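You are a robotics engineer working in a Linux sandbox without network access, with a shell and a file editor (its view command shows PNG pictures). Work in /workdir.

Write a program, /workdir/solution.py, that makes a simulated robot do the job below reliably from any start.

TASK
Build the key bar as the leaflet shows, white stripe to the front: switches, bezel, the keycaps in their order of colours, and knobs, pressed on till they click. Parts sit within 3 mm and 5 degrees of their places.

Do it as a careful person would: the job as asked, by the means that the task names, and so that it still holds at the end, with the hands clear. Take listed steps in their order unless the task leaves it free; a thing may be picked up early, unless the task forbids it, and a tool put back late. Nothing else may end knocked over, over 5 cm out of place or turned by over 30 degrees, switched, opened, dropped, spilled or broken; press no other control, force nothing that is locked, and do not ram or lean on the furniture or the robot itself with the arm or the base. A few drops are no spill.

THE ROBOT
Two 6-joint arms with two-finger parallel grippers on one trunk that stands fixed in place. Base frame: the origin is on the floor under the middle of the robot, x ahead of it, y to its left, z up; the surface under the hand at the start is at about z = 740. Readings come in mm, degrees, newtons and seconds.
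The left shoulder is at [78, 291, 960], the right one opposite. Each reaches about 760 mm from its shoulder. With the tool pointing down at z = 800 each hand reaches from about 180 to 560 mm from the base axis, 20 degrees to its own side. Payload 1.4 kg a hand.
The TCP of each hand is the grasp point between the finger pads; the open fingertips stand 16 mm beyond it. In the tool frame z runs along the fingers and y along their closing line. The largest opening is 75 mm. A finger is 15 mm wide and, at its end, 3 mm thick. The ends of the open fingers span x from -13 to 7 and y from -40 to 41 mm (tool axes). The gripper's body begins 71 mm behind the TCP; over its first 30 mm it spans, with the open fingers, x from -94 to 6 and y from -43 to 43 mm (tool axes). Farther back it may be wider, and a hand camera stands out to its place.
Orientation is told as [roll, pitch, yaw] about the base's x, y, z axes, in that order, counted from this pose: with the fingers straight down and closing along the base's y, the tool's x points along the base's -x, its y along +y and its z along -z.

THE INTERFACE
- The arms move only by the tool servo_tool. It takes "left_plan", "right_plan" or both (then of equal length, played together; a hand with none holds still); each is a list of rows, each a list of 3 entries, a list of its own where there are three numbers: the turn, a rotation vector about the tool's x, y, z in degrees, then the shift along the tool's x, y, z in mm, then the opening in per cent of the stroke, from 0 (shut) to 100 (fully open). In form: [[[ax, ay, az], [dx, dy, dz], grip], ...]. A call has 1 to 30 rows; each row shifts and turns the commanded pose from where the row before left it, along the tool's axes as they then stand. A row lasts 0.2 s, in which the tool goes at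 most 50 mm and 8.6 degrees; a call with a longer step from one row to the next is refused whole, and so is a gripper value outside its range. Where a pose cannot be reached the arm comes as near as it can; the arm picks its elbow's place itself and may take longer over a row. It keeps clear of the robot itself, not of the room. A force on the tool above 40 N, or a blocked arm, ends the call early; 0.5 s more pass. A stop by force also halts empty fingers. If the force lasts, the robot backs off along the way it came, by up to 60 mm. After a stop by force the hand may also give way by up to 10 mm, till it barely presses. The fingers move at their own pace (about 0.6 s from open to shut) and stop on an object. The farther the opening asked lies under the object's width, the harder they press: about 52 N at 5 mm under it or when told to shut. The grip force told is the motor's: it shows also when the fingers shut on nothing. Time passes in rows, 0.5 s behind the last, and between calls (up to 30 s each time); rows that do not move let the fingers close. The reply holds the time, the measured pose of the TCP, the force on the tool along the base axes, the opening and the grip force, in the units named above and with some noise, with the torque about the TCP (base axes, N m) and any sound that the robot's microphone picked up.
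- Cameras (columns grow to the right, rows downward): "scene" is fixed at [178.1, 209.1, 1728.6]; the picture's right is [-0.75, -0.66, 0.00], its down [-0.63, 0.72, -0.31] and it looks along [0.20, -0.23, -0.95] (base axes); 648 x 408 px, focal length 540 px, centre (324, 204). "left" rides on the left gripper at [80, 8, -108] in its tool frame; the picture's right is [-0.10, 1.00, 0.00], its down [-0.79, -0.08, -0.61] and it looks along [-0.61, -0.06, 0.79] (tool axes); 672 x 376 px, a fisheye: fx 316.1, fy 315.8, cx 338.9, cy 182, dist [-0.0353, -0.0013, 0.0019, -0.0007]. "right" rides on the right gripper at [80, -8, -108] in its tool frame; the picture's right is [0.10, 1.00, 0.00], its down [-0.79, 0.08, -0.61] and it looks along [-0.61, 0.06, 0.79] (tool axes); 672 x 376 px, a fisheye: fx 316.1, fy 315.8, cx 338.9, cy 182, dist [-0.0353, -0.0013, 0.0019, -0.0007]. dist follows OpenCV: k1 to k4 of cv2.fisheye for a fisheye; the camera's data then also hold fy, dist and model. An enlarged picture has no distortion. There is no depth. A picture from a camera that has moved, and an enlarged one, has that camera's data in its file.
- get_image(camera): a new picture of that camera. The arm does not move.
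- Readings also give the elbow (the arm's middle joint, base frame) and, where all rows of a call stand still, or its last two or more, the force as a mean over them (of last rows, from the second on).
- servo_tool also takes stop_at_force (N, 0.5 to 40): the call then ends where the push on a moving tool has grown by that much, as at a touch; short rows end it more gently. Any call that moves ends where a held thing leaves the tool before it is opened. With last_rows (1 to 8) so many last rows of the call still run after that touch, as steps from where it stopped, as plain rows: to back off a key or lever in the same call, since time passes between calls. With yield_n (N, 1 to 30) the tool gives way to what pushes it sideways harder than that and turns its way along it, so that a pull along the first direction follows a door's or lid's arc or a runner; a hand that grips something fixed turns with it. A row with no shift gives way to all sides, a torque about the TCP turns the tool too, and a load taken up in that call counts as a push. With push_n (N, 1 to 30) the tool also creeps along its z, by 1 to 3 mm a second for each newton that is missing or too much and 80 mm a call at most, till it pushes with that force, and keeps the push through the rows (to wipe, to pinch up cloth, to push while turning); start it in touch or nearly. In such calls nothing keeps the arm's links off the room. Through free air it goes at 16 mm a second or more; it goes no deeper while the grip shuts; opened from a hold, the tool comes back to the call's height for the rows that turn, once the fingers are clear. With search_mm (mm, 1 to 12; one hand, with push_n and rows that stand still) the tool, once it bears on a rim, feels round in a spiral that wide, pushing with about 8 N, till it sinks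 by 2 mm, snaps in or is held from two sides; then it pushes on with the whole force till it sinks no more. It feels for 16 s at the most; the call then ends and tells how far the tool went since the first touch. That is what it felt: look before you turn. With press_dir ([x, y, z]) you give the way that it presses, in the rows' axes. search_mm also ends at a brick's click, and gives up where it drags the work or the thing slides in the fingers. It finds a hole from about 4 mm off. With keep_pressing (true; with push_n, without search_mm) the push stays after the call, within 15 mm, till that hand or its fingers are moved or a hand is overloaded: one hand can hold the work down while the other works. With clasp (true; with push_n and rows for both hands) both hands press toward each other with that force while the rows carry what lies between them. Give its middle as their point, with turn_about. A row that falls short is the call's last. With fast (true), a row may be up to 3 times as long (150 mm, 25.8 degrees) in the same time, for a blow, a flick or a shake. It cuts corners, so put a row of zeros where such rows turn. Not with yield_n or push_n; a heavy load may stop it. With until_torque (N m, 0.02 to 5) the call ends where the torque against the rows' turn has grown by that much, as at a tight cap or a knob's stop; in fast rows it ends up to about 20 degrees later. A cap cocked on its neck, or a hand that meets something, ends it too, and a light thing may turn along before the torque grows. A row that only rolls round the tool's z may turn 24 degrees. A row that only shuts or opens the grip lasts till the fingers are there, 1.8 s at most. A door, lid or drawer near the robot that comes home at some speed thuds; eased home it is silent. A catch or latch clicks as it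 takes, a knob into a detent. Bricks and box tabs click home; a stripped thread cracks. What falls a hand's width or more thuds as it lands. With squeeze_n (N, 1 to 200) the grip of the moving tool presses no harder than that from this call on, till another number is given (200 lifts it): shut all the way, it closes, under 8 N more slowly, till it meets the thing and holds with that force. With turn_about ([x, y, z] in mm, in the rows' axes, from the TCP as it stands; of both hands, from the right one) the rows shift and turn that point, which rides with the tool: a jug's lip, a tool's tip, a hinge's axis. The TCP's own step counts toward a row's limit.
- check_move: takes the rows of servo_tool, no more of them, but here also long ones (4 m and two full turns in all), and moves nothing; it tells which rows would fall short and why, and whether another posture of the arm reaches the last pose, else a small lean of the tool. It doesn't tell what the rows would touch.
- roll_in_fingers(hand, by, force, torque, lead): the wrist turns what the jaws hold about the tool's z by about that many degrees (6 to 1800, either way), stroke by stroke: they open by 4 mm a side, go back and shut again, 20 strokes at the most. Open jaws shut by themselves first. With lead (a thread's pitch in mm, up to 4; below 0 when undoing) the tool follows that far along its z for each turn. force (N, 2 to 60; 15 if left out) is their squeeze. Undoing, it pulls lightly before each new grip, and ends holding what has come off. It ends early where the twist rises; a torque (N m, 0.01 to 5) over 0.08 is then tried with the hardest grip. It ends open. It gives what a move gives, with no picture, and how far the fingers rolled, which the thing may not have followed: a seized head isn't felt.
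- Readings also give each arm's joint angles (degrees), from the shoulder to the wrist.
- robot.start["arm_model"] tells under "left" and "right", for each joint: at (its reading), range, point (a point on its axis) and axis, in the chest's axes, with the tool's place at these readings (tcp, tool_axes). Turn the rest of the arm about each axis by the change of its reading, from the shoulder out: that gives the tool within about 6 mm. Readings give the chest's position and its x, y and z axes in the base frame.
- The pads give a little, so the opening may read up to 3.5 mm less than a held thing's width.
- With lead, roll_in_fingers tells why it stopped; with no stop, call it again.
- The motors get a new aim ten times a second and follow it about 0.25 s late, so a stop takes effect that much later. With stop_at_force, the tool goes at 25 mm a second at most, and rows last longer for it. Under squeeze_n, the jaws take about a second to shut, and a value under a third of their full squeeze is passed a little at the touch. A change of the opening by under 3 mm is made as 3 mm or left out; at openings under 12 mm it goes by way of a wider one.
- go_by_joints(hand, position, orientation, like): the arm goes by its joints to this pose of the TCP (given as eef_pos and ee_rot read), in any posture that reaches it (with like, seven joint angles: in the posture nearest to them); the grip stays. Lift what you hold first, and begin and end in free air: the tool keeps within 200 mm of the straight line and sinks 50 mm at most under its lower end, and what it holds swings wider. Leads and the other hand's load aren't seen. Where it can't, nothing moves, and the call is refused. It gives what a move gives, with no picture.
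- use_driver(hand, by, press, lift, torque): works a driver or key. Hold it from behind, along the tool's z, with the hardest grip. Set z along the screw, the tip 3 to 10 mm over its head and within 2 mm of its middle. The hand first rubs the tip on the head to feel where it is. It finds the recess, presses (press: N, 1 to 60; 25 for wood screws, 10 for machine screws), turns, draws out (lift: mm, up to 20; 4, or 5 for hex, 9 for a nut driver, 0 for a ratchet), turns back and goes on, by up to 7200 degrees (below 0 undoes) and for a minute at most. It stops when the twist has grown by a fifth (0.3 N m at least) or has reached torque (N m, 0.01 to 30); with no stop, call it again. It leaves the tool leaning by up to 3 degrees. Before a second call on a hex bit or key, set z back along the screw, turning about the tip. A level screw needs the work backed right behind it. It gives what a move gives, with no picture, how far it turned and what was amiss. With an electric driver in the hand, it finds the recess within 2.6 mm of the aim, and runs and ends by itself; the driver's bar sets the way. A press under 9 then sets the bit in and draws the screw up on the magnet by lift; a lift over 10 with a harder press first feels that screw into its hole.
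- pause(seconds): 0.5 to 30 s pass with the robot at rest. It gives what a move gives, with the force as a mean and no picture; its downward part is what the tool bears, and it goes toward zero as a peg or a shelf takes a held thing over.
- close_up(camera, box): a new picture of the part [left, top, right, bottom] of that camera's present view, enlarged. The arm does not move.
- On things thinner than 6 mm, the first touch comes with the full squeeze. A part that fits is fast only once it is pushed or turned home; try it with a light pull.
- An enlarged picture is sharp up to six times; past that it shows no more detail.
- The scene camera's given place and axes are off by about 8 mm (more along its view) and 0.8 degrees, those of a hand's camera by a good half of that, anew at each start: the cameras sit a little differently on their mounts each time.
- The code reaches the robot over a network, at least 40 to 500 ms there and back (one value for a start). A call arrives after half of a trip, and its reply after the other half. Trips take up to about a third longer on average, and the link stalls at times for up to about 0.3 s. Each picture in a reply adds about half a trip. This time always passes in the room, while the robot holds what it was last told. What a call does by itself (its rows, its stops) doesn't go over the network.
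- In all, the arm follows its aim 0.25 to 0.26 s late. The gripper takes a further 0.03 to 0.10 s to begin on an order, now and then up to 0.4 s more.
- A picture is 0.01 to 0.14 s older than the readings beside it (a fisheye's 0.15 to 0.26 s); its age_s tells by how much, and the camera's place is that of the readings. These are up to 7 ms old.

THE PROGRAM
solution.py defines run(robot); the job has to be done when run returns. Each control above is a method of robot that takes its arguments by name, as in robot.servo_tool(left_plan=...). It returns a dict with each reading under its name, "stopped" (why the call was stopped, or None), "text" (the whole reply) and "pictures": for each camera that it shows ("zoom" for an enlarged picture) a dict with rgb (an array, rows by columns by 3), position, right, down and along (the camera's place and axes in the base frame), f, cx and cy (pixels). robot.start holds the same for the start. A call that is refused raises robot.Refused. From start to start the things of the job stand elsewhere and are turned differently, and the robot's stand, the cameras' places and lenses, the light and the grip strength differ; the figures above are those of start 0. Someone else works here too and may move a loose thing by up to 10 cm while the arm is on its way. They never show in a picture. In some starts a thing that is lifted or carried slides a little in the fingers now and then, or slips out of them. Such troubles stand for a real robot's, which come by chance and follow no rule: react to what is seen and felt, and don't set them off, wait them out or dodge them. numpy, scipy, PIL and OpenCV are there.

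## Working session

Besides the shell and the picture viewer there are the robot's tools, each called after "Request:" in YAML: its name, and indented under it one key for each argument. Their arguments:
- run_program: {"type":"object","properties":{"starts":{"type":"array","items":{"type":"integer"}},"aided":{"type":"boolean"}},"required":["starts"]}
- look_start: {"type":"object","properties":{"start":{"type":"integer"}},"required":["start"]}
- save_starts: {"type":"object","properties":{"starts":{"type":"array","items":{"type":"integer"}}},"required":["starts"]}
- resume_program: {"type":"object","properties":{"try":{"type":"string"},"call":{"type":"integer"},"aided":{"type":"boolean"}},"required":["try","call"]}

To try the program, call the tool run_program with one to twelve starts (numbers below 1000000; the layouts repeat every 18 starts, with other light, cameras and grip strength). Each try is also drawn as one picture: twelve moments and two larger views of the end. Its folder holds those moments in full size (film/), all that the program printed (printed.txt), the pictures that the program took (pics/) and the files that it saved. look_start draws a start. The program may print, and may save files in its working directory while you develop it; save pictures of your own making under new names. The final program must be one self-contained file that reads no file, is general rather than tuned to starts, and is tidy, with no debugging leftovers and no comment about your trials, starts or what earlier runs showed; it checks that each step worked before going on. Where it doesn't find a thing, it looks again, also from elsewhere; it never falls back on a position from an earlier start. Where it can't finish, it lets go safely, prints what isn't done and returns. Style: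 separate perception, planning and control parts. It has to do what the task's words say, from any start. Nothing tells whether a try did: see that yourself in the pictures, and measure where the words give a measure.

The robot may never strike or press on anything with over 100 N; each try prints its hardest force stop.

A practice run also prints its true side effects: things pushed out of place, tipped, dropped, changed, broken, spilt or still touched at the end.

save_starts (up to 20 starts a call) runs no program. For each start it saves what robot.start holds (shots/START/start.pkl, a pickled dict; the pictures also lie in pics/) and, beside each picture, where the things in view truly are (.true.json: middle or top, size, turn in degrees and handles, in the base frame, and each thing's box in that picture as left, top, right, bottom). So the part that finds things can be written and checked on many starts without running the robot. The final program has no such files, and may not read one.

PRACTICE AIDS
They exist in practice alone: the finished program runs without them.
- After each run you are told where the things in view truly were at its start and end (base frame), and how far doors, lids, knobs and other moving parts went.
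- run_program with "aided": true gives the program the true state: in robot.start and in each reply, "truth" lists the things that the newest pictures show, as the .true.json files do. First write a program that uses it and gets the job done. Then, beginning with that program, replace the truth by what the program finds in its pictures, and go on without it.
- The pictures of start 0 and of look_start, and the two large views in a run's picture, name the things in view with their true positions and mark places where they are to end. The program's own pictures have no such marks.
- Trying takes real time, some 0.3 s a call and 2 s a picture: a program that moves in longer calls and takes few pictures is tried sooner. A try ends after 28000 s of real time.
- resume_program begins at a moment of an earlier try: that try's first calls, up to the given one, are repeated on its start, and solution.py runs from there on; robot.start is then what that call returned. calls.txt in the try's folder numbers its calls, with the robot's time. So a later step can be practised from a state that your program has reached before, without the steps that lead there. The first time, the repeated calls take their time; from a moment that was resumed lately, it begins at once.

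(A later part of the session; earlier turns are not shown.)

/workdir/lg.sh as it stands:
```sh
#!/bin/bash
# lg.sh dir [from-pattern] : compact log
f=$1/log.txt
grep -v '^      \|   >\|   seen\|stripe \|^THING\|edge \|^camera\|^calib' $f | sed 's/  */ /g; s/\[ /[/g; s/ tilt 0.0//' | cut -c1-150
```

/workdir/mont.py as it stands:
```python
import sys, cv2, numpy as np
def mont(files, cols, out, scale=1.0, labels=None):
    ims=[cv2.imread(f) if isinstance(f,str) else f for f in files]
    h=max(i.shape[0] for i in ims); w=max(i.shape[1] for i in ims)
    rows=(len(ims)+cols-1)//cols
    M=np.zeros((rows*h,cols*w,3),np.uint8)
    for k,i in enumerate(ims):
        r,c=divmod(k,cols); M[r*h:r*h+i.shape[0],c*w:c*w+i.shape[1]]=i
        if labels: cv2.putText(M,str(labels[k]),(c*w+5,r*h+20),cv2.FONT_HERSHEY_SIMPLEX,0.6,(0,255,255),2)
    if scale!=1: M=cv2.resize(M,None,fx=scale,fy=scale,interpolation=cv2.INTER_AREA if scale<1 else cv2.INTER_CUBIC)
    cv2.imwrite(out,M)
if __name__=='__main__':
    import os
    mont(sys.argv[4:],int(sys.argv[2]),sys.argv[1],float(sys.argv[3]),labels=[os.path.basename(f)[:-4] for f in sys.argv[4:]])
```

Request:
run_program:
  starts: [2,3,6,8,10,11]

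```text
start 2: the program ran to its end; ended at 850 s after 569 calls; force stops 0; side effects: none; picture: runs/036_start2/film.png
truly, at the start (base frame, mm): key bar case middle [431.0, -13.0, 758.0], turned -150.0 degrees; wooden bezel middle [600.0, 173.0, 756.0], turned -98.0 degrees; key switch middle [464.0, 190.0, 755.0], turned -81.0 degrees; key switch middle [469.0, 155.0, 755.0], turned -81.0 degrees; key switch middle [475.0, 119.0, 755.0], turned -81.0 degrees; key switch middle [501.0, 196.0, 755.0], turned -81.0 degrees; key switch middle [507.0, 161.0, 755.0], turned -81.0 degrees; key switch middle [512.0, 125.0, 755.0], turned -81.0 degrees; red keycap middle [394.0, -223.0, 746.0], turned -70.0 degrees; orange keycap middle [548.0, -281.0, 746.0], turned -47.0 degrees; yellow keycap middle [541.0, -196.0, 746.0], turned -94.0 degrees; green keycap middle [374.0, -157.0, 746.0], turned -98.0 degrees; blue keycap middle [335.0, -124.0, 746.0], turned -99.0 degrees; white keycap middle [403.0, -301.0, 746.0], turned -93.0 degrees; black volume knob middle [506.0, -120.0, 748.0], turned -103.0 degrees; black volume knob middle [611.0, -228.0, 748.0], turned 166.0 degrees
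truly, at the end (base frame, mm): key bar case middle [339.0, 18.0, 758.0], turned -89.0 degrees; wooden bezel middle [340.0, 18.0, 763.0], turned 90.0 degrees; key switch middle [339.0, 27.0, 763.0], turned -89.0 degrees; key switch middle [340.0, 8.0, 763.0], turned -89.0 degrees; key switch middle [339.0, 66.0, 763.0], turned -90.0 degrees; key switch middle [339.0, 47.0, 763.0], turned -89.0 degrees; key switch middle [340.0, -11.0, 763.0], turned -89.0 degrees; key switch middle [340.0, -30.0, 763.0], turned -90.0 degrees; red keycap middle [339.0, 66.0, 773.0], turned 1.0 degrees; orange keycap middle [339.0, 47.0, 773.0], turned 91.0 degrees; yellow keycap middle [339.0, 27.0, 773.0], turned -89.0 degrees; green keycap middle [340.0, 8.0, 773.0], turned 2.0 degrees; blue keycap middle [340.0, -11.0, 773.0], turned 2.0 degrees; white keycap middle [340.0, -30.0, 773.0], turned 92.0 degrees; black volume knob middle [339.0, 98.0, 775.0], turned 32.0 degrees; black volume knob middle [340.0, -62.0, 775.0], turned 129.0 degrees
Setback: the left arm stopped in row 4 (left hand): the held thing left the tool; the commanded pose is now the measured one.
The key bar is built.

start 3: the program ran to its end; ended at 402 s after 298 calls; force stops 0; side effects: none; picture: runs/036_start3/film.png
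truly, at the start (base frame, mm): key bar case middle [579.0, 9.0, 758.0], turned -147.0 degrees; wooden bezel middle [620.0, 215.0, 756.0], turned -88.0 degrees; key switch middle [412.0, 290.0, 755.0], turned -70.0 degrees; key switch middle [425.0, 256.0, 755.0], turned -70.0 degrees; key switch middle [437.0, 222.0, 755.0], turned -70.0 degrees; key switch middle [448.0, 303.0, 755.0], turned -70.0 degrees; key switch middle [461.0, 269.0, 755.0], turned -70.0 degrees; key switch middle [473.0, 235.0, 755.0], turned -70.0 degrees; red keycap middle [453.0, -50.0, 746.0], turned -113.0 degrees; orange keycap middle [360.0, -144.0, 746.0], turned 99.0 degrees; yellow keycap middle [522.0, -123.0, 746.0], turned -103.0 degrees; green keycap middle [467.0, -165.0, 746.0], turned -65.0 degrees; blue keycap middle [531.0, -161.0, 746.0], turned -63.0 degrees; white keycap middle [352.0, -240.0, 746.0], turned -77.0 degrees; black volume knob middle [646.0, -114.0, 748.0], turned -109.0 degrees; black volume knob middle [587.0, -165.0, 748.0], turned 76.0 degrees
truly, at the end (base frame, mm): key bar case middle [375.0, 16.0, 758.0], turned -90.0 degrees; wooden bezel middle [620.0, 215.0, 756.0], turned -88.0 degrees; key switch middle [412.0, 290.0, 755.0], turned -70.0 degrees; key switch middle [425.0, 256.0, 755.0], turned -70.0 degrees; key switch middle [437.0, 222.0, 755.0], turned -70.0 degrees; key switch middle [448.0, 303.0, 755.0], turned -70.0 degrees; key switch middle [461.0, 269.0, 755.0], turned -70.0 degrees; key switch middle [473.0, 235.0, 755.0], turned -70.0 degrees; red keycap middle [453.0, -50.0, 746.0], turned -113.0 degrees; orange keycap middle [360.0, -144.0, 746.0], turned 99.0 degrees; yellow keycap middle [522.0, -123.0, 746.0], turned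 -103.0 degrees; green keycap middle [467.0, -165.0, 746.0], turned -65.0 degrees; blue keycap middle [531.0, -161.0, 746.0], turned -63.0 degrees; white keycap middle [352.0, -240.0, 746.0], turned -77.0 degrees; black volume knob middle [646.0, -114.0, 748.0], turned -109.0 degrees; black volume knob middle [587.0, -165.0, 748.0], turned 76.0 degrees
Setback: the case did not come down on the table.
Setback: the case and its stripe were not found.
Setback: the case did not come down on the table.
Not done: switch, switch, switch, switch, switch, switch, bezel, red keycap, orange keycap, yellow keycap, green keycap, blue keycap, white keycap, knob, knob

start 6: the program ran to its end; ended at 865 s after 581 calls; force stops 0; side effects: none; picture: runs/036_start6/film.png
truly, at the start (base frame, mm): key bar case middle [588.0, -38.0, 758.0], turned -7.0 degrees; wooden bezel middle [647.0, 121.0, 756.0], turned -70.0 degrees; key switch middle [517.0, 239.0, 755.0], turned -123.0 degrees; key switch middle [498.0, 209.0, 755.0], turned -123.0 degrees; key switch middle [478.0, 179.0, 755.0], turned -123.0 degrees; key switch middle [549.0, 218.0, 755.0], turned -123.0 degrees; key switch middle [530.0, 188.0, 755.0], turned -123.0 degrees; key switch middle [510.0, 158.0, 755.0], turned -123.0 degrees; red keycap middle [559.0, -124.0, 746.0], turned 49.0 degrees; orange keycap middle [405.0, -143.0, 746.0], turned -87.0 degrees; yellow keycap middle [420.0, -73.0, 746.0], turned 74.0 degrees; green keycap middle [545.0, -209.0, 746.0], turned -82.0 degrees; blue keycap middle [486.0, -177.0, 746.0], turned -88.0 degrees; white keycap middle [541.0, -164.0, 746.0], turned -99.0 degrees; black volume knob middle [681.0, -110.0, 748.0], turned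 -109.0 degrees; black volume knob middle [669.0, -156.0, 748.0], turned -103.0 degrees
truly, at the end (base frame, mm): key bar case middle [393.0, 10.0, 758.0], turned -90.0 degrees; wooden bezel middle [393.0, 10.0, 763.0], turned -90.0 degrees; key switch middle [393.0, 19.0, 763.0], turned 90.0 degrees; key switch middle [393.0, 39.0, 763.0], turned 90.0 degrees; key switch middle [393.0, 58.0, 763.0], turned -179.0 degrees; key switch middle [393.0, -38.0, 763.0], turned 91.0 degrees; key switch middle [393.0, -19.0, 763.0], turned 90.0 degrees; key switch middle [393.0, 0.0, 763.0], turned 91.0 degrees; red keycap middle [393.0, 76.0, 772.0], turned 90.0 degrees; orange keycap middle [405.0, -143.0, 746.0], turned -87.0 degrees; yellow keycap middle [484.0, -113.0, 746.0], turned 59.0 degrees; green keycap middle [545.0, -209.0, 746.0], turned -82.0 degrees; blue keycap middle [486.0, -177.0, 746.0], turned -88.0 degrees; white keycap middle [541.0, -164.0, 746.0], turned -99.0 degrees; black volume knob middle [681.0, -110.0, 748.0], turned -109.0 degrees; black volume knob middle [669.0, -156.0, 748.0], turned -103.0 degrees
Setback: the red keycap is not on its seat.
Setback: the next red keycap was not found.
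Setback: the next red keycap was not found.
Not done: red keycap, orange keycap, yellow keycap, green keycap, blue keycap, white keycap, knob, knob

start 8: the program ran to its end; ended at 936 s after 765 calls; force stops 0; side effects: none; picture: runs/036_start8/film.png
truly, at the start (base frame, mm): key bar case middle [523.0, -30.0, 758.0], turned 25.0 degrees; wooden bezel middle [627.0, 217.0, 756.0], turned -97.0 degrees; key switch middle [380.0, 156.0, 755.0], turned -88.0 degrees; key switch middle [381.0, 120.0, 755.0], turned -88.0 degrees; key switch middle [383.0, 84.0, 755.0], turned -88.0 degrees; key switch middle [418.0, 157.0, 755.0], turned -88.0 degrees; key switch middle [419.0, 121.0, 755.0], turned -88.0 degrees; key switch middle [420.0, 85.0, 755.0], turned -88.0 degrees; red keycap middle [396.0, -195.0, 746.0], turned -77.0 degrees; orange keycap middle [525.0, -279.0, 746.0], turned -13.0 degrees; yellow keycap middle [527.0, -126.0, 746.0], turned -125.0 degrees; green keycap middle [589.0, -194.0, 746.0], turned -83.0 degrees; blue keycap middle [425.0, -150.0, 746.0], turned -125.0 degrees; white keycap middle [583.0, -252.0, 746.0], turned -111.0 degrees; black volume knob middle [593.0, -148.0, 748.0], turned -143.0 degrees; black volume knob middle [613.0, -295.0, 748.0], turned 6.0 degrees
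truly, at the end (base frame, mm): key bar case middle [462.0, -221.0, 758.0], turned -91.0 degrees; wooden bezel middle [462.0, -221.0, 763.0], turned -91.0 degrees; key switch middle [462.0, -212.0, 763.0], turned -91.0 degrees; key switch middle [462.0, -250.0, 763.0], turned -91.0 degrees; key switch middle [462.0, -269.0, 763.0], turned 179.0 degrees; key switch middle [462.0, -231.0, 763.0], turned -90.0 degrees; key switch middle [462.0, -193.0, 763.0], turned -91.0 degrees; key switch middle [463.0, -173.0, 763.0], turned 179.0 degrees; red keycap middle [463.0, -173.0, 773.0], turned 0.0 degrees; orange keycap middle [462.0, -193.0, 773.0], turned 0.0 degrees; yellow keycap middle [462.0, -212.0, 773.0], turned 0.0 degrees; green keycap middle [462.0, -231.0, 773.0], turned -90.0 degrees; blue keycap middle [462.0, -250.0, 773.0], turned 180.0 degrees; white keycap middle [462.0, -269.0, 773.0], turned -91.0 degrees; black volume knob middle [461.0, -301.0, 775.0], turned 34.0 degrees; black volume knob middle [463.0, -141.0, 775.0], turned -21.0 degrees
Setback: the bezel cannot be taken as planned.
Setback: the case could not be taken in the right way.
The key bar is built.

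start 10: the program ran to its end; ended at 797 s after 485 calls; force stops 0; side effects: none; picture: runs/036_start10/film.png
truly, at the start (base frame, mm): key bar case middle [475.0, 155.0, 758.0], turned 159.0 degrees; wooden bezel middle [660.0, 362.0, 756.0], turned -96.0 degrees; key switch middle [548.0, 429.0, 755.0], turned -125.0 degrees; key switch middle [528.0, 400.0, 755.0], turned -125.0 degrees; key switch middle [507.0, 370.0, 755.0], turned -125.0 degrees; key switch middle [579.0, 408.0, 755.0], turned -125.0 degrees; key switch middle [559.0, 378.0, 755.0], turned -125.0 degrees; key switch middle [539.0, 348.0, 755.0], turned -125.0 degrees; red keycap middle [505.0, 33.0, 746.0], turned -69.0 degrees; orange keycap middle [586.0, -48.0, 746.0], turned -127.0 degrees; yellow keycap middle [409.0, 53.0, 746.0], turned -73.0 degrees; green keycap middle [528.0, -42.0, 746.0], turned -87.0 degrees; blue keycap middle [465.0, -28.0, 746.0], turned -72.0 degrees; white keycap middle [382.0, -3.0, 746.0], turned 97.0 degrees; black volume knob middle [631.0, 13.0, 748.0], turned -83.0 degrees; black volume knob middle [640.0, -80.0, 748.0], turned -113.0 degrees
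truly, at the end (base frame, mm): key bar case middle [404.0, 206.0, 758.0], turned -91.0 degrees; wooden bezel middle [660.0, 362.0, 756.0], turned -96.0 degrees; key switch middle [403.0, 159.0, 763.0], turned 179.0 degrees; key switch middle [404.0, 235.0, 763.0], turned -1.0 degrees; key switch middle [405.0, 254.0, 763.0], turned 179.0 degrees; key switch middle [480.0, 147.0, 748.0], turned -20.0 degrees; key switch middle [404.0, 197.0, 763.0], turned 89.0 degrees; key switch middle [404.0, 216.0, 763.0], turned 89.0 degrees; red keycap middle [505.0, 33.0, 746.0], turned -69.0 degrees; orange keycap middle [586.0, -48.0, 746.0], turned -127.0 degrees; yellow keycap middle [409.0, 53.0, 746.0], turned -73.0 degrees; green keycap middle [528.0, -42.0, 746.0], turned -87.0 degrees; blue keycap middle [465.0, -28.0, 746.0], turned -72.0 degrees; white keycap middle [382.0, -3.0, 746.0], turned 97.0 degrees; black volume knob middle [631.0, 13.0, 748.0], turned -83.0 degrees; black volume knob middle [640.0, -80.0, 748.0], turned -113.0 degrees
Setback: the fingers shut at 17.1 mm, not on the switch.
Setback: the switch did not go on.
Setback: the switch did not go on.
Not done: switch, bezel, red keycap, orange keycap, yellow keycap, green keycap, blue keycap, white keycap, knob, knob

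start 11: the program ran to its end; ended at 794 s after 491 calls; force stops 0; side effects: none; picture: runs/036_start11/film.png
truly, at the start (base frame, mm): key bar case middle [453.0, 18.0, 758.0], turned -117.0 degrees; wooden bezel middle [620.0, 131.0, 756.0], turned -93.0 degrees; key switch middle [423.0, 248.0, 755.0], turned -98.0 degrees; key switch middle [418.0, 213.0, 755.0], turned -98.0 degrees; key switch middle [413.0, 177.0, 755.0], turned -98.0 degrees; key switch middle [460.0, 243.0, 755.0], turned -98.0 degrees; key switch middle [455.0, 207.0, 755.0], turned -98.0 degrees; key switch middle [450.0, 172.0, 755.0], turned -98.0 degrees; red keycap middle [308.0, -234.0, 746.0], turned -116.0 degrees; orange keycap middle [546.0, -176.0, 746.0], turned -159.0 degrees; yellow keycap middle [426.0, -127.0, 746.0], turned 126.0 degrees; green keycap middle [343.0, -111.0, 746.0], turned -112.0 degrees; blue keycap middle [304.0, -54.0, 746.0], turned -97.0 degrees; white keycap middle [303.0, -181.0, 746.0], turned -108.0 degrees; black volume knob middle [569.0, -78.0, 748.0], turned -63.0 degrees; black volume knob middle [503.0, -122.0, 748.0], turned 69.0 degrees
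truly, at the end (base frame, mm): key bar case middle [365.0, -11.0, 758.0], turned -89.0 degrees; wooden bezel middle [365.0, -11.0, 763.0], turned -90.0 degrees; key switch middle [366.0, -40.0, 763.0], turned -90.0 degrees; key switch middle [365.0, -2.0, 763.0], turned -89.0 degrees; key switch middle [365.0, 17.0, 763.0], turned -89.0 degrees; key switch middle [366.0, -59.0, 763.0], turned -89.0 degrees; key switch middle [365.0, -21.0, 763.0], turned -89.0 degrees; key switch middle [365.0, 37.0, 763.0], turned -89.0 degrees; red keycap middle [365.0, 56.0, 772.0], turned 1.0 degrees; orange keycap middle [546.0, -176.0, 746.0], turned -159.0 degrees; yellow keycap middle [426.0, -127.0, 746.0], turned 126.0 degrees; green keycap middle [365.0, -175.0, 746.0], turned -15.0 degrees; blue keycap middle [304.0, -54.0, 746.0], turned -97.0 degrees; white keycap middle [303.0, -181.0, 746.0], turned -108.0 degrees; black volume knob middle [569.0, -78.0, 748.0], turned -63.0 degrees; black volume knob middle [503.0, -122.0, 748.0], turned 69.0 degrees
Setback: the red keycap is not on its seat.
Setback: the next red keycap was not found.
Setback: the next red keycap was not found.
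Not done: red keycap, orange keycap, yellow keycap, green keycap, blue keycap, white keycap, knob, knob
```

```bash
cd /workdir; for s in 3; do ./lg.sh runs/036_start$s | cut -c1-130; done; grep -n 'edge\|^calib\|^camera' runs/036_start3/log.txt
```

```text
work spot [360. 10. 760.] yaw -90.0 21.3 stay inf
PLAN 5.1 stage [490. 108. 760.] yaw -120.0
TAKE case [588.93 13.06 760. ] yaw -146.5 right x 0 tilt 40 joints [30.18 69.94 55.22 16.17 87.52 -2.26]
 rivals [0.55 0.85 0.62 0.53]
 located case [-6.08 3.23 3.59 0.03 -0.6 0.15] 0.97 741
 located case [-0.09 -0.78 -0.19 0.08 0.03 -0.05] 0.91 1007
 pick miss [3.23 -1.99 5.29 0.14 -0.46 0.22]
 located case [-0.5 0.93 0.44 0.04 -0.06 -0.07] 0.9 849
 pick miss [-1.62 -0.79 0.59 0.11 0.15 0.14]
 hoist short 17.7
 held [-0.02 -0.07 0.01 0.07 0.18 -0.09] 0.85 711 
 held [-0.08 -0.03 0.04 0.08 0.21 -0.13] 0.86 723 
 held [-0.01 0. 0.01 -0.02 0.21 -0.13] 0.8 669 
 set down [1.3 1.12 4.23 0.56 -0.18 0.09] -3.2
 held [-0.02 -0.01 0.01 0.04 0.06 -0.13] 0.8 668 
 set down [1.98 1.62 3.8 0.51 -0.39 0.06] -1.6
 held [-0.01 0. 0.01 0.02 0.07 -0.15] 0.8 674 
 set down [0.75 0.22 4.09 0.76 -0.83 -0. ] -1.0
 held [-0.01 -0.01 -0. -0.02 -0.01 -0.17] 0.8 669 
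 set down [0.18 -0.79 3.14 0.38 -0.51 -0.07] 1.5
 held [-0. 0. -0. -0.1 -0.34 -0.2 ] 0.82 680 
 set down [0.44 0.21 3.57 0.42 -0.6 -0.01] -1.0
 held [-0.03 0. 0.02 -0.07 -0.41 -0.22] 0.8 659 
 set down [0.74 0.43 3.94 0.67 -0.83 0.01] -0.1
SETBACK the case did not come down on the table
 held [-0.08 0. 0.04 -0.07 -0.41 -0.22] 0.86 708 
 held [-0.01 0. -0.01 -0.16 -0.33 -0.21] 0.8 660 
 set down [-0.03 -0.59 3.36 0.49 -0.48 0.04] 1.0
 held [-0.03 0.01 0.02 -0.12 -0.53 -0.24] 0.83 676 
 set down [0.84 0.63 4.14 0.55 -0.8 0.03] -1.3
 held [-0.01 0. 0.02 -0.15 -0.84 -0.23] 0.66 542 
 set down [0.7 0.82 4.15 0.5 -0.89 0.12] -1.1
 held [-0.01 0.01 -0.01 -0.19 -0.66 -0.23] 0.78 636 
 set down [-0.78 -2.1 3. 0.39 -0.64 0.04] 4.1
 rivals [0.48 0.76 0.72 0.57]
 located case [0.54 -0.15 3.59 0.33 -0.35 0.09] 0.85 734
work spot [360. 10. 760.] yaw -90.0 21.3 stay inf
PLAN 0.0 last [360. 10. 760.] yaw -90.0
TAKE case [493.97 103.37 760. ] yaw -119.7 left x 0 tilt 0 joints [30.81 57.4 72.61 51.03 90.02 -88.86]
 rivals [0.54 0.69 0.8 0.71]
 located case [-3.95 0.03 0.45 -0.09 -0.38 -0.32] 0.92 734
 located case [0.22 -0.43 0.67 -0.11 -0.26 0.07] 0.91 610
 pick miss [1.46 -0.36 0.66 -0.44 -0.39 0.3 ]
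 hoist short 15.5
 held [-0.77 -0.08 -0.3 -0.1 0.05 -0.31] 0.86 532 
 held [-0.78 -0.05 -0.25 -0.22 -0.04 -0.28] 0.88 543 
 held [-0.82 0.01 -0.17 -0.35 -0. -0.23] 0.9 553 
 set down [1.37 -2.23 3.13 -0.6 -0.17 0.31] -1.8
 held [-0.81 -0. -0.17 -0.35 0.34 -0.22] 0.9 552 
 set down [0.57 -0.97 2.61 -0.47 -0.37 0.32] -1.5
 held [-0.81 0.01 -0.13 -0.39 0.51 -0.19] 0.91 556 
 set down [0.59 -0.67 2.24 -0.28 -0.43 0.46] -1.4
 held [-0.8 0.01 -0.13 -0.36 0.65 -0.18] 0.9 554 
 set down [1.1 -0.88 2.22 -0.25 -0.66 0.48] 1.7
 held [-0.81 -0. -0.12 -0.34 0.61 -0.16] 0.91 556 
 set down [-0.59 0.21 2.05 -0.28 -0.69 0.49] 0.9
 held [-0.79 -0. -0.12 -0.39 0.87 -0.13] 0.9 548 
 set down [0.83 -1.2 2.09 -0.22 -0.94 0.54] 2.1
SETBACK the case did not come down on the table
 held [-0.77 -0.03 -0.16 -0.37 0.91 -0.15] 0.9 552 
 held [-0.78 -0.01 -0.05 -0.21 0.71 -0.1 ] 0.91 559 
 set down [-3.45 3.35 1.46 -0.22 -0.28 0.25] 0.4
 held [-0.77 0. -0.02 -0.2 0.8 -0.09] 0.91 560 
 set down [1.54 -1.18 1.68 -0.24 -0.49 0.27] 2.4
 held [-0.79 -0.01 -0.07 -0.29 0.49 -0.05] 0.92 563 
 set down [-1.57 1.12 1.63 -0.14 -0.1 0.29] 3.1
 held [-0.76 -0.02 -0.04 -0.21 0.76 -0.06] 0.91 560 
 set down [0.05 -1.08 1.38 -0.17 -0.49 0.4 ] 3.1
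 rivals [0.55 0.69 0.82 0.72]
 located case [-0.88 -0.57 3.04 -0.09 -0.37 -0.13] 0.9 719
1:camera left [ 1.13 -5.15  0.87  0.25 -0.09 -0.17] 0.79
2:camera right [-0.33 -8.52 -1.49 -0.08 -0.01  0.26] 0.61
190:calibration left [-0.43  2.15 -1.03  2.38 -0.22  0.16 11.51  5.8   3.17 -0.55 -0.89] 49 [3.21 1.43 2.66 1.89 0.44 0.66]
191:calibration right [  0.73   2.08  -1.12  -3.5    0.1    4.36 -11.08  -6.11   5.43   0.27  -1.33] 49 [3.21 1.43 2.66 1.89 0.44 0.66]
192:   edge 0.2 300.5
390:   edge 0.2 302.0
443:   edge 0.2 302.0
558:   edge 0.2 299.0021817169477
```

```bash
cd /workdir && for s in 6 11; do ./lg.sh runs/036_start$s | sed -n '/^SEAT 7/,$p' | head -42 | cut -c1-130; echo; done
```

```text
SEAT 7 red keycap 523.2
PLAN 4.1 last [398.93 55.87 767.52] yaw -90.1 tilt 0.4
TAKE red keycap [568.85 -123.4 740. ] yaw -131.1 right x 0 tilt 20 joints [18.74 66.57 54.74 42.28 80.08 -28.62]
 located red keycap [-3.32 3.98 -1.47 -0.15 -0.14 0.03] 1.0 95
 located red keycap [0.82 -2.27 0.52 -0.76 0.37 -0.49] 0.98 86
 pick miss [-0.01 2.15 0.32 0.22 -0.49 0.91]
 hoist short 7.1
 held [-0.22 0.05 0.57 -1.18 -0.31 -1.58] 0.96 50 
 rivals [0.88 1.06 0.77 0.64]
 located case [-0.5 22.7 -0.1 -0.14 -0.83 0.58] 0.72 815
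 held [-0.12 0.1 0.63 -0.96 -0.14 -2.12] 0.88 53 
 bar 0.51 239 SIGHT [22.13 -1.04 34.87 -1.17 -0.13 -0.72] F -0.2
 held [0.99 0.1 2.01 -1.71 3.25 -0.95] 0.92 51 SLID
 bar 0.68 281 SIGHT [0.83 0.66 3.32 -0.46 3.7 1.28] F 0.5
 farther -0.68
 aim [0. 0.]
 held [-0.1 -0.08 -0.75 0.04 -3.93 0.24] 0.98 54 
 bar 0.44 176 SIGHT [-1.12 -0.67 10.53 0.03 -3.47 -0.04] F 4.9
 aim [0. 0.]
 held [0.32 -0.1 1.75 -0.6 10.14 0.92] 0.93 51 SLID
 bar 0.7 286 SIGHT [0.6 -0.52 3.42 -0.57 13.96 0.32] F 0.3
 farther -0.57
 aim [0. 0.]
 held [0.08 -0. -2.56 0.18 -14.52 -0.51] 0.96 53 SLID
 bar 0.47 179 SIGHT [-1.4 -0.38 11.22 0.26 -14.01 -0.67] F 9.2
 aim [0. 0.]
 held [0.18 0.02 0.1 0.26 -0.24 0.03] 0.79 44 
 bar 0.71 318 SIGHT [2.26 0.96 0.82 0.65 0.22 0.04] F 1.6
 aim [0. 0.]
 held [0.17 0.04 0.11 0.28 -0.12 -0.1 ] 0.8 45 
 bar 0.65 279 SIGHT [0.56 0.8 0.51 0.47 0.01 0.04] F 1.3
 held [-0. 0.02 0.28 0.65 -0.89 0.11] 0.84 47 
 bar 0.64 291 SIGHT [0.45 0.5 -0.73 0.85 -0.91 0.31] F 2.5
 inspect red keycap [0.66 0.56 -0.7 0.59 -0.26 -0.66] 0.97 91 bar 0.55
 rivals [0.72 0.71 1.14 0.8 ]
 located case [3.23 -27.87 1.04 0.4 0.12 -0.55] 0.62 361
 inspect red keycap [-0.17 -1.08 -1.58 0.39 -0.11 -0.2 ] 0.46 26 bar 0.73
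SETBACK the red keycap is not on its seat
work spot [400.88 10.39 760. ] yaw -89.4 11.8 stay 11.8
SEAT 7 red keycap 702.6
 rivals [0.62 0.73 0.67 0.4 ]
 located case [-1.39 -1.6 0.58 0.25 0.15 -0.75] 0.75 610

SEAT 7 red keycap 446.7
PLAN 0.0 last [358.56 35.75 766.57] yaw 0.1 tilt 0.3
TAKE red keycap [301.45 -237.56 740. ] yaw -115.8 right x 0 tilt 0 joints [9.2 27.2 131.81 22.03 90.14 34.98]
 located red keycap [0.32 1.92 0.78 0.13 0.05 -0.01] 1.0 84
 located red keycap [-0.4 -0.51 -0.34 0.11 0.16 0.19] 0.99 90
 pick miss [0.41 0.55 -0.39 -0.28 0.27 0.08]
 hoist short 1.1
 held [-0.05 -0.03 0.1 -0.12 0.06 -0.33] 1.0 48 
 rivals [0.83 1.01 0.7 0.51]
 located case [-3.4 18.84 -0.39 0.14 0.38 0.64] 0.67 805
 held [-0.04 -0.13 -1.77 0.23 -0.3 -0.29] 0.92 43 SLID
 bar 0.63 296 SIGHT [17.53 1.81 41.04 0.63 0.68 -0.3 ] F -0.6
 held [-0.02 0.08 -3.01 -1.19 -0.15 0.05] 0.86 36 SLID
 bar 0.69 299 SIGHT [-0.66 0.61 -1.13 0.46 -0.72 0.27] F 2.2
 held [0.03 0.04 0.08 -0.09 -0.13 -0.08] 0.88 41 
 bar 0.68 295 SIGHT [-0.54 0.7 -0.89 0.48 -1.12 0.2 ] F 0.3
 inspect red keycap [-0.56 0.75 -0.77 0.52 0.52 0.36] 1.0 83 bar 0.71
 rivals [0.72 0.83 1.58 1.02]
 located case [4.28 -18.44 1.74 0.07 0.19 -0.82] 0.73 525
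 inspect red keycap [0.14 0.39 1.01 -0.12 0.04 0.26] 0.05 3 bar 0.67
SETBACK the red keycap is not on its seat
work spot [359.85 -14.79 760. ] yaw -89.9 3.5 stay 3.5
SEAT 7 red keycap 629.3
 rivals [0.68 0.74 0.72 0.42]
 located case [-1.35 1.57 0.54 -0.02 0.08 -0.14] 0.74 668
 inspect red keycap [0.12 -1.19 0.45 0. 0.02 0.44] 0.22 17 bar 0.64
SETBACK the next red keycap was not found
work spot [357.24 -14.3 760. ] yaw -89.8 3.5 stay 3.5
SEAT 7 red keycap 770.5
 rivals [0.7 0.78 0.71 0.43]
 located case [1.01 0.86 0.4 -0.05 0.09 -0.27] 0.74 678
 inspect red keycap [0.07 -1.29 -0.04 0.47 0.01 0.59] 0.22 17 bar 0.72
SETBACK the next red keycap was not found
```

```bash
cd /workdir && grep -n -A3 'rivals \[0.88 1.06' runs/036_start6/log.txt | grep '>' ; grep -n -A3 'rivals \[0.83 1.01' runs/036_start11/log.txt | grep '>'; a=$(grep -A3 'rivals \[0.88 1.06' runs/036_start6/log.txt | grep -o '[0-9]*_locate'); b=$(grep -A3 'rivals \[0.83 1.01' runs/036_start11/log.txt | grep -o '[0-9]*_locate'); python3 mont.py view/b.png 2 1 runs/036_start6/$a.jpg runs/036_start11/$b.jpg; ls runs/036_start6/$a* runs/036_start11/$b*
```

```text
910-   > 262_locate
696-   > 212_locate
runs/036_start11/212_locate.jpg
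runs/036_start11/212_locate.pkl
runs/036_start6/262_locate.jpg
```

View /workdir/view/b.png

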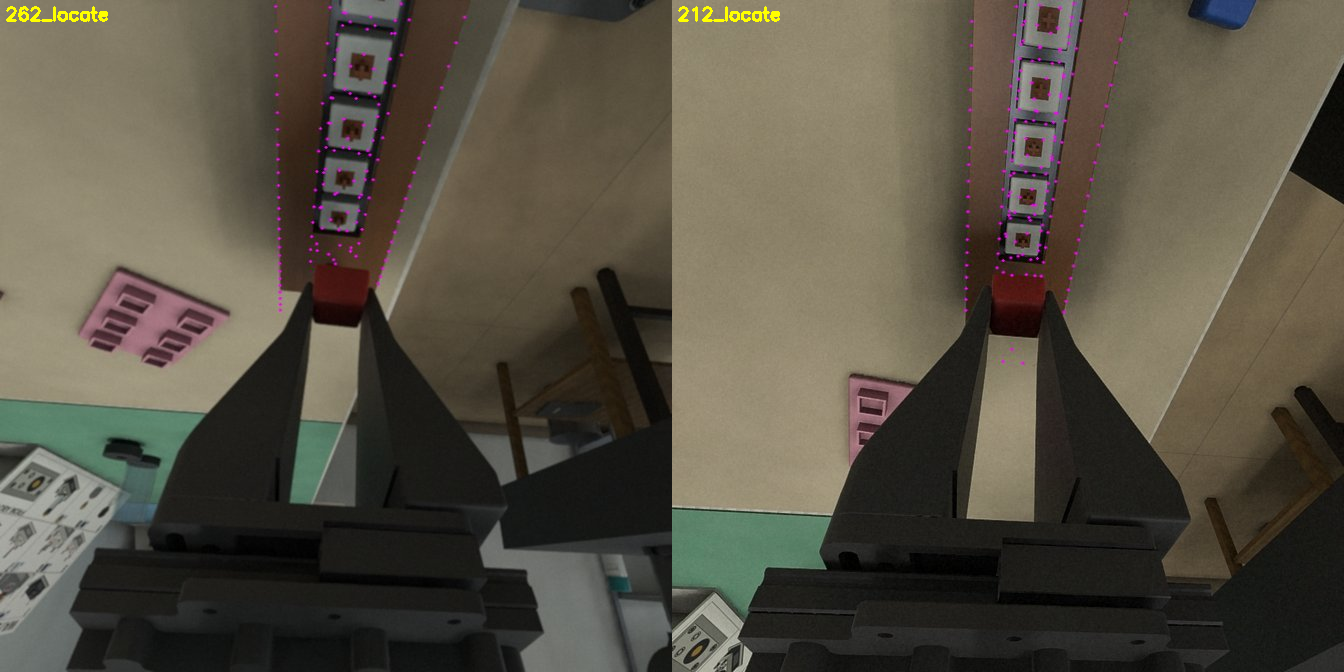

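```bash
cd /workdir && ./lg.sh runs/036_start8 | grep 'work spot\|PLAN\|TAKE\|SETBACK\|SEAT\|set down\|hoist' | grep -v 'TAKE switch' | cut -c1-140 | head -70
```

```text
work spot [510. 130. 760.] yaw -90.0 35.2 stay inf
PLAN 3.7 stage [490. -24. 760.] yaw 60.0
TAKE case [547.12 -66.97 760. ] yaw 26.2 right x -80.0 tilt 0 joints [28.16 51.5 79.57 50.01 89.6 91.97]
 hoist short 10.3
 set down [0.36 0.36 2.16 -0.31 -0.12 -0.16] -3.0
 set down [1.58 -0.85 1.33 -0.05 -0.41 -0.34] 1.0
PLAN 0.0 last [510. 130. 760.] yaw -90.0
TAKE case [492.5 -25.26 760. ] yaw 59.6 left x 0 tilt 0 joints [29.95 63.69 60.02 57.65 89.92 89.59]
 hoist short 13.4
 set down [0.29 1. 1.88 0.54 -0.32 -0.39] -4.1
 set down [2.53 -0.18 0.88 0.43 -0.63 -0.47] -4.8
SEAT 0 switch 135.7
PLAN 0.0 last [511.11 178.3 760. ] yaw -90.4
 hoist short 3.1
SEAT 1 switch 167.3
PLAN 0.0 last [511.47 160.11 757.97] yaw 179.7 tilt 0.1
 hoist short 3.1
SEAT 2 switch 197.0
PLAN 0.0 last [510.82 140.17 758.16] yaw 179.6 tilt 0.4
 hoist short 0.8
SEAT 3 switch 223.1
PLAN 0.0 last [510.91 121.35 757.91] yaw -90.3 tilt 0.3
 hoist short 1.0
SEAT 4 switch 249.2
PLAN 0.0 last [509.85 101.99 758.18] yaw -90.3 tilt 0.3
 hoist short 1.0
SEAT 5 switch 284.6
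PLAN 0.0 last [508.98 81.08 758.28] yaw -90.4 tilt 0.2
 hoist short 2.0
SEAT 6 bezel 322.6
PLAN 6.7 stage [512. -68. 740.] yaw -150.0
TAKE bezel [647.1 181.89 752.6 ] yaw -96.3 left x -80.3 tilt 30 joints [-1.1 61.16 65.03 25.23 86.85 -6.71]
 hoist short 9.8
 set down [1.31 -0.34 0.94 0.02 -0.13 -0.1 ] 0.7
PLAN 1.5 last [509.75 130.44 758.35] yaw -90.3 tilt 0.3
TAKE bezel [514.42 -73.55 740. ] yaw -149.8 left x 0 tilt 0 joints [42.31 76.36 35.62 69.31 89.61 -107.47]
SETBACK the bezel cannot be taken as planned
work spot [490. -240. 760.] yaw -90.0 23.1 stay 25.4
TAKE blue keycap [453.56 -190.92 740. ] yaw -123.4 right x 0 tilt 0 joints [19.28 47.44 92.86 40.84 89.77 52.62]
 hoist short 2.5
 set down [0.79 0.1 -0.24 0.24 -0.09 0.23] 4.0
PLAN 27.2 stage [534. 130. 760.] yaw -105.0
TAKE case [509.75 130.44 758.35] yaw -90.3 tilt 0.3 left x 0 tilt 0 joints [21.83 54.73 78.03 48.59 90.1 -68.48]
 hoist short 7.3
 set down [-4.49 0.49 -1.76 0.02 0.58 -0.24] -0.5
 set down [0.16 -0.88 -1.88 -0.01 0.41 -0.26] -0.7
PLAN 27.1 stage [534. 130. 760.] yaw -105.0
TAKE case [533.8 130.16 760. ] yaw -105.2 left x 0 tilt 0 joints [21.1 57.15 72.88 51.31 90.11 -84.13]
 hoist short 9.8
 set down [-0.34 -0.68 -1.29 -0.05 0.29 -0.16] -0.8
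PLAN 27.1 stage [534. 130. 760.] yaw -105.0
TAKE case [532.77 129.22 760. ] yaw -105.3 left x 0 tilt 0 joints [21.25 56.99 73.18 51.17 90.11 -84.04]
 hoist short 12.5
 set down [4.02 -1.89 0.48 -0.2 -0.47 -0.05] -3.8
 set down [0.2 0.44 -0.14 -0.16 -0.38 0.04] -4.4
PLAN 27.1 stage [534. 130. 760.] yaw -105.0
TAKE case [533.58 131.06 760. ] yaw -105.0 left x 0 tilt 0 joints [21. 57.06 73.05 51.23 90.11 -84.02]
 hoist short 10.0
 set down [-2.94 0.54 -1.64 -0.03 0.33 -0.04] -0.3
PLAN 27.1 stage [534. 130. 760.] yaw -105.0
TAKE case [530.6 129.3 760. ] yaw -105.1 left x 0 tilt 0 joints [21.34 56.56 74.03 50.75 90.1 -83.77]
 hoist short 11.3
 set down [1.9 0.33 -0.42 -0.06 -0.48 0.12] -3.7
PLAN 27.1 stage [534. 130. 760.] yaw -105.0
TAKE case [534.71 130.58 760. ] yaw -105.0 left x 0 tilt 0 joints [21.01 57.35 72.49 51.5 90.11 -83.99]
 hoist short 10.0
 set down [-1.57 0.16 -1.22 -0.1 -0.33 -0.04] -3.3
SETBACK the case could not be taken in the right way
work spot [490. -260. 760.] yaw -90.0 23.6 stay inf
PLAN 6.8 stage [490. -2. 760.] yaw -150.0
```

```bash
cd /workdir && ./lg.sh runs/036_start10 | grep -v 'rivals\|located case\|aim' | cut -c1-130 | sed -n '/^SEAT 5/,$p' | head -90;  ./lg.sh runs/036_start10 | grep -B12 'fingers shut at'
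```

```text
SEAT 5 switch 384.6
PLAN 3.1 last [405.04 143.79 760.05] yaw 179.7 tilt 0.1
TAKE switch [579.15 417.63 752.3 ] yaw -123.1 left x 0 tilt 10 joints [-11.3 77.69 28.21 67.7 83.66 -44.02]
 located switch [-0.46 -2.83 -3.16 0.07 0.41 -0.96] 0.9 133
 located switch [0.08 -1.88 0.34 -0.44 -0.58 -0.21] 0.93 147
 pick miss [-1.7 1.16 -2.56 0.05 -0.09 0.44]
 located switch [0.64 0.2 0.85 -0.29 0.09 -0.16] 0.92 143
 pick miss [-0.42 -2.73 2.62 0.03 -0.31 0.22]
 located switch [-0.85 2.45 -0.27 -0.03 0.04 0.11] 0.91 145
 pick miss [-1.32 -1.83 -4.55 -0.03 0.32 0.43]
 located switch [-0.43 -1.25 -0.54 -0.12 0.03 0.05] 0.9 140
 pick miss [1.72 1.03 -1.37 0.1 -0. 0.34]
SETBACK the fingers shut at 17.1 mm, not on the switch
work spot [405.47 211.08 760. ] yaw -90.5 24.0 stay 24.0
SEAT 5 switch 480.5
PLAN 4.1 last [405.04 163.46 760. ] yaw 179.5
TAKE switch [580.83 417.43 752.3 ] yaw -123.9 left x 0 tilt 20 joints [-13.71 64.46 54.83 47.72 76.02 -46.01]
 located switch [-2.18 -2.13 -3.1 -0.3 0.25 0.09] 0.9 138
 located switch [0.07 -1.19 0.03 -0.68 -0.54 -0.37] 0.95 102
 pick miss [-0.47 2.46 6.17 0.45 -0.31 -0.26]
 located switch [-0.13 0.53 0.13 -0.14 -0.14 0.15] 0.95 101
 pick miss [-0.05 -0.88 2.86 0.45 -0.31 -0.8 ]
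 located switch [0.39 -0.85 -0. 0.01 -0.06 -0.08] 0.95 101
 pick miss [-0.55 0.35 1.25 0.41 -0.39 -0.12]
 hoist short 2.3
 held [0.07 0.34 0.33 -0.78 -0.19 -0.03] 0.66 61 
 held [0.06 0.36 0.35 -0.63 -0.06 0.08] 0.68 62 
 bar 0.86 200 SIGHT [-1.42 -5.07 43.44 0.23 -0.14 -0.58] F -0.3
 held [0.06 0.25 0.32 -1.36 -0.05 0.04] 0.71 65 
 bar 0.56 196 SIGHT [0.36 -0.23 15.95 0.24 0.6 -0.79] F 10.4
 held [0.07 0.25 0.34 -1.36 -0.12 -0.03] 0.71 65 
 bar 0.49 175 SIGHT [0.1 0. 15.88 0.55 0.5 -0.92] F 12.1
 held [0.07 0.26 0.35 -1.39 -0.1 -0.05] 0.71 65 
 bar 0.54 177 SIGHT [-0.39 -1.21 16.02 0.63 0.56 -1.01] F 11.9
 held [0.07 0.26 0.35 -1.38 -0.1 -0.06] 0.71 65 
 bar 0.53 178 SIGHT [-0.27 -0.67 16.04 0.76 0.52 -0.87] F 9.2
 held [0.08 0.28 0.35 -1.31 -0.1 -0.07] 0.68 63 
 bar 0.52 172 SIGHT [-1.13 -3.32 16.02 0.04 0.61 -0.82] F 10.4
 held [0.07 0.28 0.36 -1.27 -0.07 -0.03] 0.69 63 
 bar 0.57 204 SIGHT [-0.73 1.5 16.02 0.5 0.41 -0.58] F 11.4
 held [0.08 0.3 0.36 -1.27 -0.12 -0.05] 0.69 64 
 bar 0.54 196 SIGHT [-0.84 1.29 16.03 0.64 0.32 -0.56] F 9.3
 held [0.08 0.3 0.36 -1.3 -0.14 -0.08] 0.68 62 
 bar 0.54 189 SIGHT [-1.17 0.16 15.97 0.22 0.45 -0.39] F 11.0
 held [0.08 0.29 0.37 -1.3 -0.16 -0.08] 0.7 64 
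 bar 0.58 212 SIGHT [-0.17 0.39 15.99 0.23 0.43 -0.54] F 6.6
 held [0.08 0.29 0.38 -1.44 -0.13 -0.1 ] 0.68 63 
 bar 0.57 179 SIGHT [3.9 -1.47 15.94 0.19 1.48 -0.98] F 8.6
 held [0.08 0.29 0.38 -1.4 -0.11 -0.14] 0.7 64 
 bar 0.53 174 SIGHT [1.18 0.12 16.31 -0.01 0.41 -0.33] F 10.4
 held [0.08 0.31 0.39 -1.38 -0.14 -0.08] 0.7 64 
 bar 0.55 189 SIGHT [1.39 0.63 16.1 0.53 0.18 -0.19] F 9.1
 held [0.09 0.31 0.38 -1.37 -0.13 -0.14] 0.64 58 
 bar 0.52 183 SIGHT [-0.06 -0.07 16.41 0.27 0.41 -0.22] F 8.4
 held [0.09 0.32 0.38 -1.35 -0.12 -0.15] 0.64 58 
 bar 0.56 197 SIGHT [-1.52 -0.39 16.52 0.22 0.5 -0.12] F 9.5
 held [0.08 0.31 0.39 -1.36 -0.11 -0.13] 0.63 58 
 bar 0.5 179 SIGHT [-0.01 0.68 16.58 0.22 0.51 -0.51] F 7.3
 held [0.08 0.31 0.4 -1.34 -0.09 -0.08] 0.68 62 
 bar 0.56 183 SIGHT [0.67 0.07 16.24 0.55 0.3 -0.58] F 7.5
 held [0.08 0.32 0.39 -1.37 -0.12 -0.08] 0.68 63 
 bar 0.53 161 SIGHT [0.78 -0.43 16.06 0.51 0.37 -0.68] F 8.4
 held [0.08 0.3 0.41 -1.4 -0.11 -0.08] 0.69 64 
 bar 0.54 166 SIGHT [4.13 -3.43 16.19 0.14 0.35 -0.35] F 7.9
SETBACK the switch did not go on
 held [0.08 0.42 0.42 -0.72 -0.17 -0.18] 0.69 63 
 held [0.08 0.39 0.42 -0.79 -0.19 -0.2 ] 0.7 64 
 set down [0.91 -0.49 8.04 -0.52 0.07 -0.3 ] 1.3
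 held [0.08 0.35 0.44 -0.84 -0.13 -0.14] 0.68 62 
 set down [-0.55 -1.08 4.15 -0.53 -0.1 -0.29] 0.4
 held [0.08 0.33 0.45 -0.87 -0.14 -0.13] 0.68 63 
 set down [1.55 0.35 2.82 -0.44 0.04 -0.22] 0.2
 held [0.08 0.33 0.45 -0.86 -0.13 -0.11] 0.72 66 
 set down [-1.29 1.35 1.24 -0.42 -0.07 -0.17] 0.9
 located switch [-1.99 0.55 1.44 -0.13 0.13 -0.11] 0.76 111
work spot [406.88 210.46 760. ] yaw -90.5 21.0 stay 21.0
SEAT 5 switch 676.6
 inspect switch [-0.09 -0. -0.95 -0.02 -0.01 0.14] 0.04 4 bar 0.61
PLAN 0.0 last [405.73 143.99 760.44] yaw -90.5 tilt 0.1
TAKE switch [487.08 153.97 744.6 ] yaw -75.6 left x 0 tilt 0 joints [24.04 59.32 68.36 53.32 90.07 -51.53]
 located switch [-0.72 1.9 0.06 1.14 0.04 0.42] 0.76 117
 located switch [-0.32 -0.29 0.02 -0.48 -0.41 0.13] 0.8 119
 pick miss [-1.7 -0.4 4.39 -0.35 -0.35 -0.5 ]
 located switch [-0.35 -0.66 -0.14 -0.15 0.1 -0.26] 0.83 129
 pick miss [-0.03 0.38 0.39 -0.25 -0.01 -0.15]
 hoist short 0.2
 held [-0.02 -0.03 0.1 -0.28 0.01 -0.02] 0.73 62 
 held [-0.02 -0.04 0.11 -0.32 0. -0.06] 0.72 61 
 bar 0.58 157 SIGHT [-1.23 -2.96 43.27 -0.41 0.17 -0.5 ] F 0.0
 held [0.01 -0.03 0.1 -0.27 0.02 -0.2 ] 0.78 55 
SEAT 5 switch 384.6
PLAN 3.1 last [405.04 143.79 760.05] yaw 179.7 tilt 0.1
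TAKE switch [579.15 417.63 752.3 ] yaw -123.1 left x 0 tilt 10 joints [-11.3 77.69 28.21 67.7 83.66 -44.02]
 located switch [-0.46 -2.83 -3.16 0.07 0.41 -0.96] 0.9 133
 located switch [0.08 -1.88 0.34 -0.44 -0.58 -0.21] 0.93 147
 pick miss [-1.7 1.16 -2.56 0.05 -0.09 0.44]
 located switch [0.64 0.2 0.85 -0.29 0.09 -0.16] 0.92 143
 pick miss [-0.42 -2.73 2.62 0.03 -0.31 0.22]
 located switch [-0.85 2.45 -0.27 -0.03 0.04 0.11] 0.91 145
 pick miss [-1.32 -1.83 -4.55 -0.03 0.32 0.43]
 located switch [-0.43 -1.25 -0.54 -0.12 0.03 0.05] 0.9 140
 pick miss [1.72 1.03 -1.37 0.1 -0. 0.34]
SETBACK the fingers shut at 17.1 mm, not on the switch
```

```bash
cd /workdir && for s in 2 3 6 8 10 11; do echo $s; grep -h '^calib\|^camera' runs/036_start$s/log.txt | cut -c1-170; grep -m9 '^THING' runs/036_start$s/log.txt | grep 'case\|bezel' ; grep -m1 '^THING case' runs/036_start$s/log.txt; done; grep -h rivals runs/036_start*/log.txt | tr -d '[]' | awk '{m=0; for(i=2;i<=5;i++) if($i>m) m=$i; print m}' | sort -n | tail -22 | tr '\n' ' '
```

```text
2
camera left [ 2.23 -1.41  4.32  0.51 -0.48 -0.07] 0.74
camera right [  1.94  -6.58 -11.89  -0.14  -0.58   0.14] 0.77
calibration left [ 1.62  2.58 -1.96 -0.08  2.79 -0.47 -2.59  4.87  2.67 -0.44 -0.97] 42 [0.7  1.23 0.75 0.25 0.49 0.28]
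calibration right [-0.52  2.2  -0.62  1.45 -1.67 -0.08  4.25 -4.9   2.72  0.31 -1.43] 42 [0.7  1.23 0.75 0.25 0.49 0.28]
THING case [430.86 -13.3  760.  ] yaw -150.4 tilt 0.0 740.0
3
camera left [ 1.13 -5.15  0.87  0.25 -0.09 -0.17] 0.79
camera right [-0.33 -8.52 -1.49 -0.08 -0.01  0.26] 0.61
calibration left [-0.43  2.15 -1.03  2.38 -0.22  0.16 11.51  5.8   3.17 -0.55 -0.89] 49 [3.21 1.43 2.66 1.89 0.44 0.66]
calibration right [  0.73   2.08  -1.12  -3.5    0.1    4.36 -11.08  -6.11   5.43   0.27  -1.33] 49 [3.21 1.43 2.66 1.89 0.44 0.66]
THING case [588.93  13.06 760.  ] yaw -146.5 tilt 0.0 740.0
6
camera left [ 0.89  0.63 -0.53  0.18  0.58 -0.09] 0.75
camera right [-1.79 -0.86 -5.35 -0.34 -0.25  0.24] 0.78
calibration left [ 1.05  2.79 -3.42 -0.06  1.76 -0.81 -1.5   5.12  0.6  -0.42 -0.96] 48 [0.54 1.15 0.68 0.26 0.38 0.18]
calibration right [ 0.64  2.1  -1.37 -1.06  0.4   1.57  1.3  -5.04  3.8   0.33 -1.01] 48 [0.54 1.15 0.68 0.26 0.38 0.18]
THING case [597.78 -36.57 760.  ] yaw -6.4 tilt 0.0 740.0
8
camera left [-2.8   2.1   0.92  0.48 -0.05 -0.22] 0.79
camera right [-3.01  1.45 -3.49  0.36 -0.99 -0.03] 0.77
calibration left [  0.31   3.62  -3.42   4.71   2.77   0.02  27.7  -43.03  -0.32  -0.59  -1.22] 48 [0.86 1.3  0.88 0.51 0.38 0.26]
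calibration right [  1.68   2.02  -1.02   2.44  -1.22  -2.    38.52 -52.65   2.02   0.18  -1.15] 48 [0.86 1.3  0.88 0.51 0.38 0.26]
THING case [547.12 -66.97 760.  ] yaw 26.2 tilt 0.0 740.0
10
camera left [-1.86 -2.11 -5.83 -0.26 -0.26  0.05] 0.75
camera right [-4.17  2.22 -0.42 -0.01 -0.09 -0.12] 0.66
calibration left [-0.    2.16 -1.25  0.91  0.64 -1.22  3.21  4.38  2.77 -0.47 -0.89] 50 [0.84 1.12 0.96 0.22 0.19 0.19]
calibration right [ 0.67  1.1   1.37 -4.67 -0.5   3.36 -3.19 -4.43  7.89 -0.08 -1.34] 50 [0.84 1.12 0.96 0.22 0.19 0.19]
THING case [482.05 161.79 760.  ] yaw 159.9 tilt 0.0 740.0
11
camera left [-0.21  1.13 -4.26  0.05  0.07 -0.23] 0.77
camera right [-1.26 -2.12 -8.03  0.11  0.32  0.27] 0.77
calibration left [ 0.67  2.03 -0.14 -0.31  0.77 -0.15 -1.84  2.35  5.44 -0.29 -1.21] 47 [0.89 1.33 0.85 0.88 0.39 0.51]
calibration right [-0.03  2.38 -0.47  1.55  0.56 -0.18  1.9  -2.37  6.21  0.3  -1.  ] 47 [0.89 1.33 0.85 0.88 0.39 0.51]
THING case [449.13  15.76 760.  ] yaw -117.6 tilt 0.0 740.0
0.83 0.83 0.84 0.84 0.85 0.85 0.86 0.88 0.89 0.91 0.91 0.93 0.97 0.98 0.98 0.99 1.01 1.03 1.04 1.06 1.14 1.58 
```

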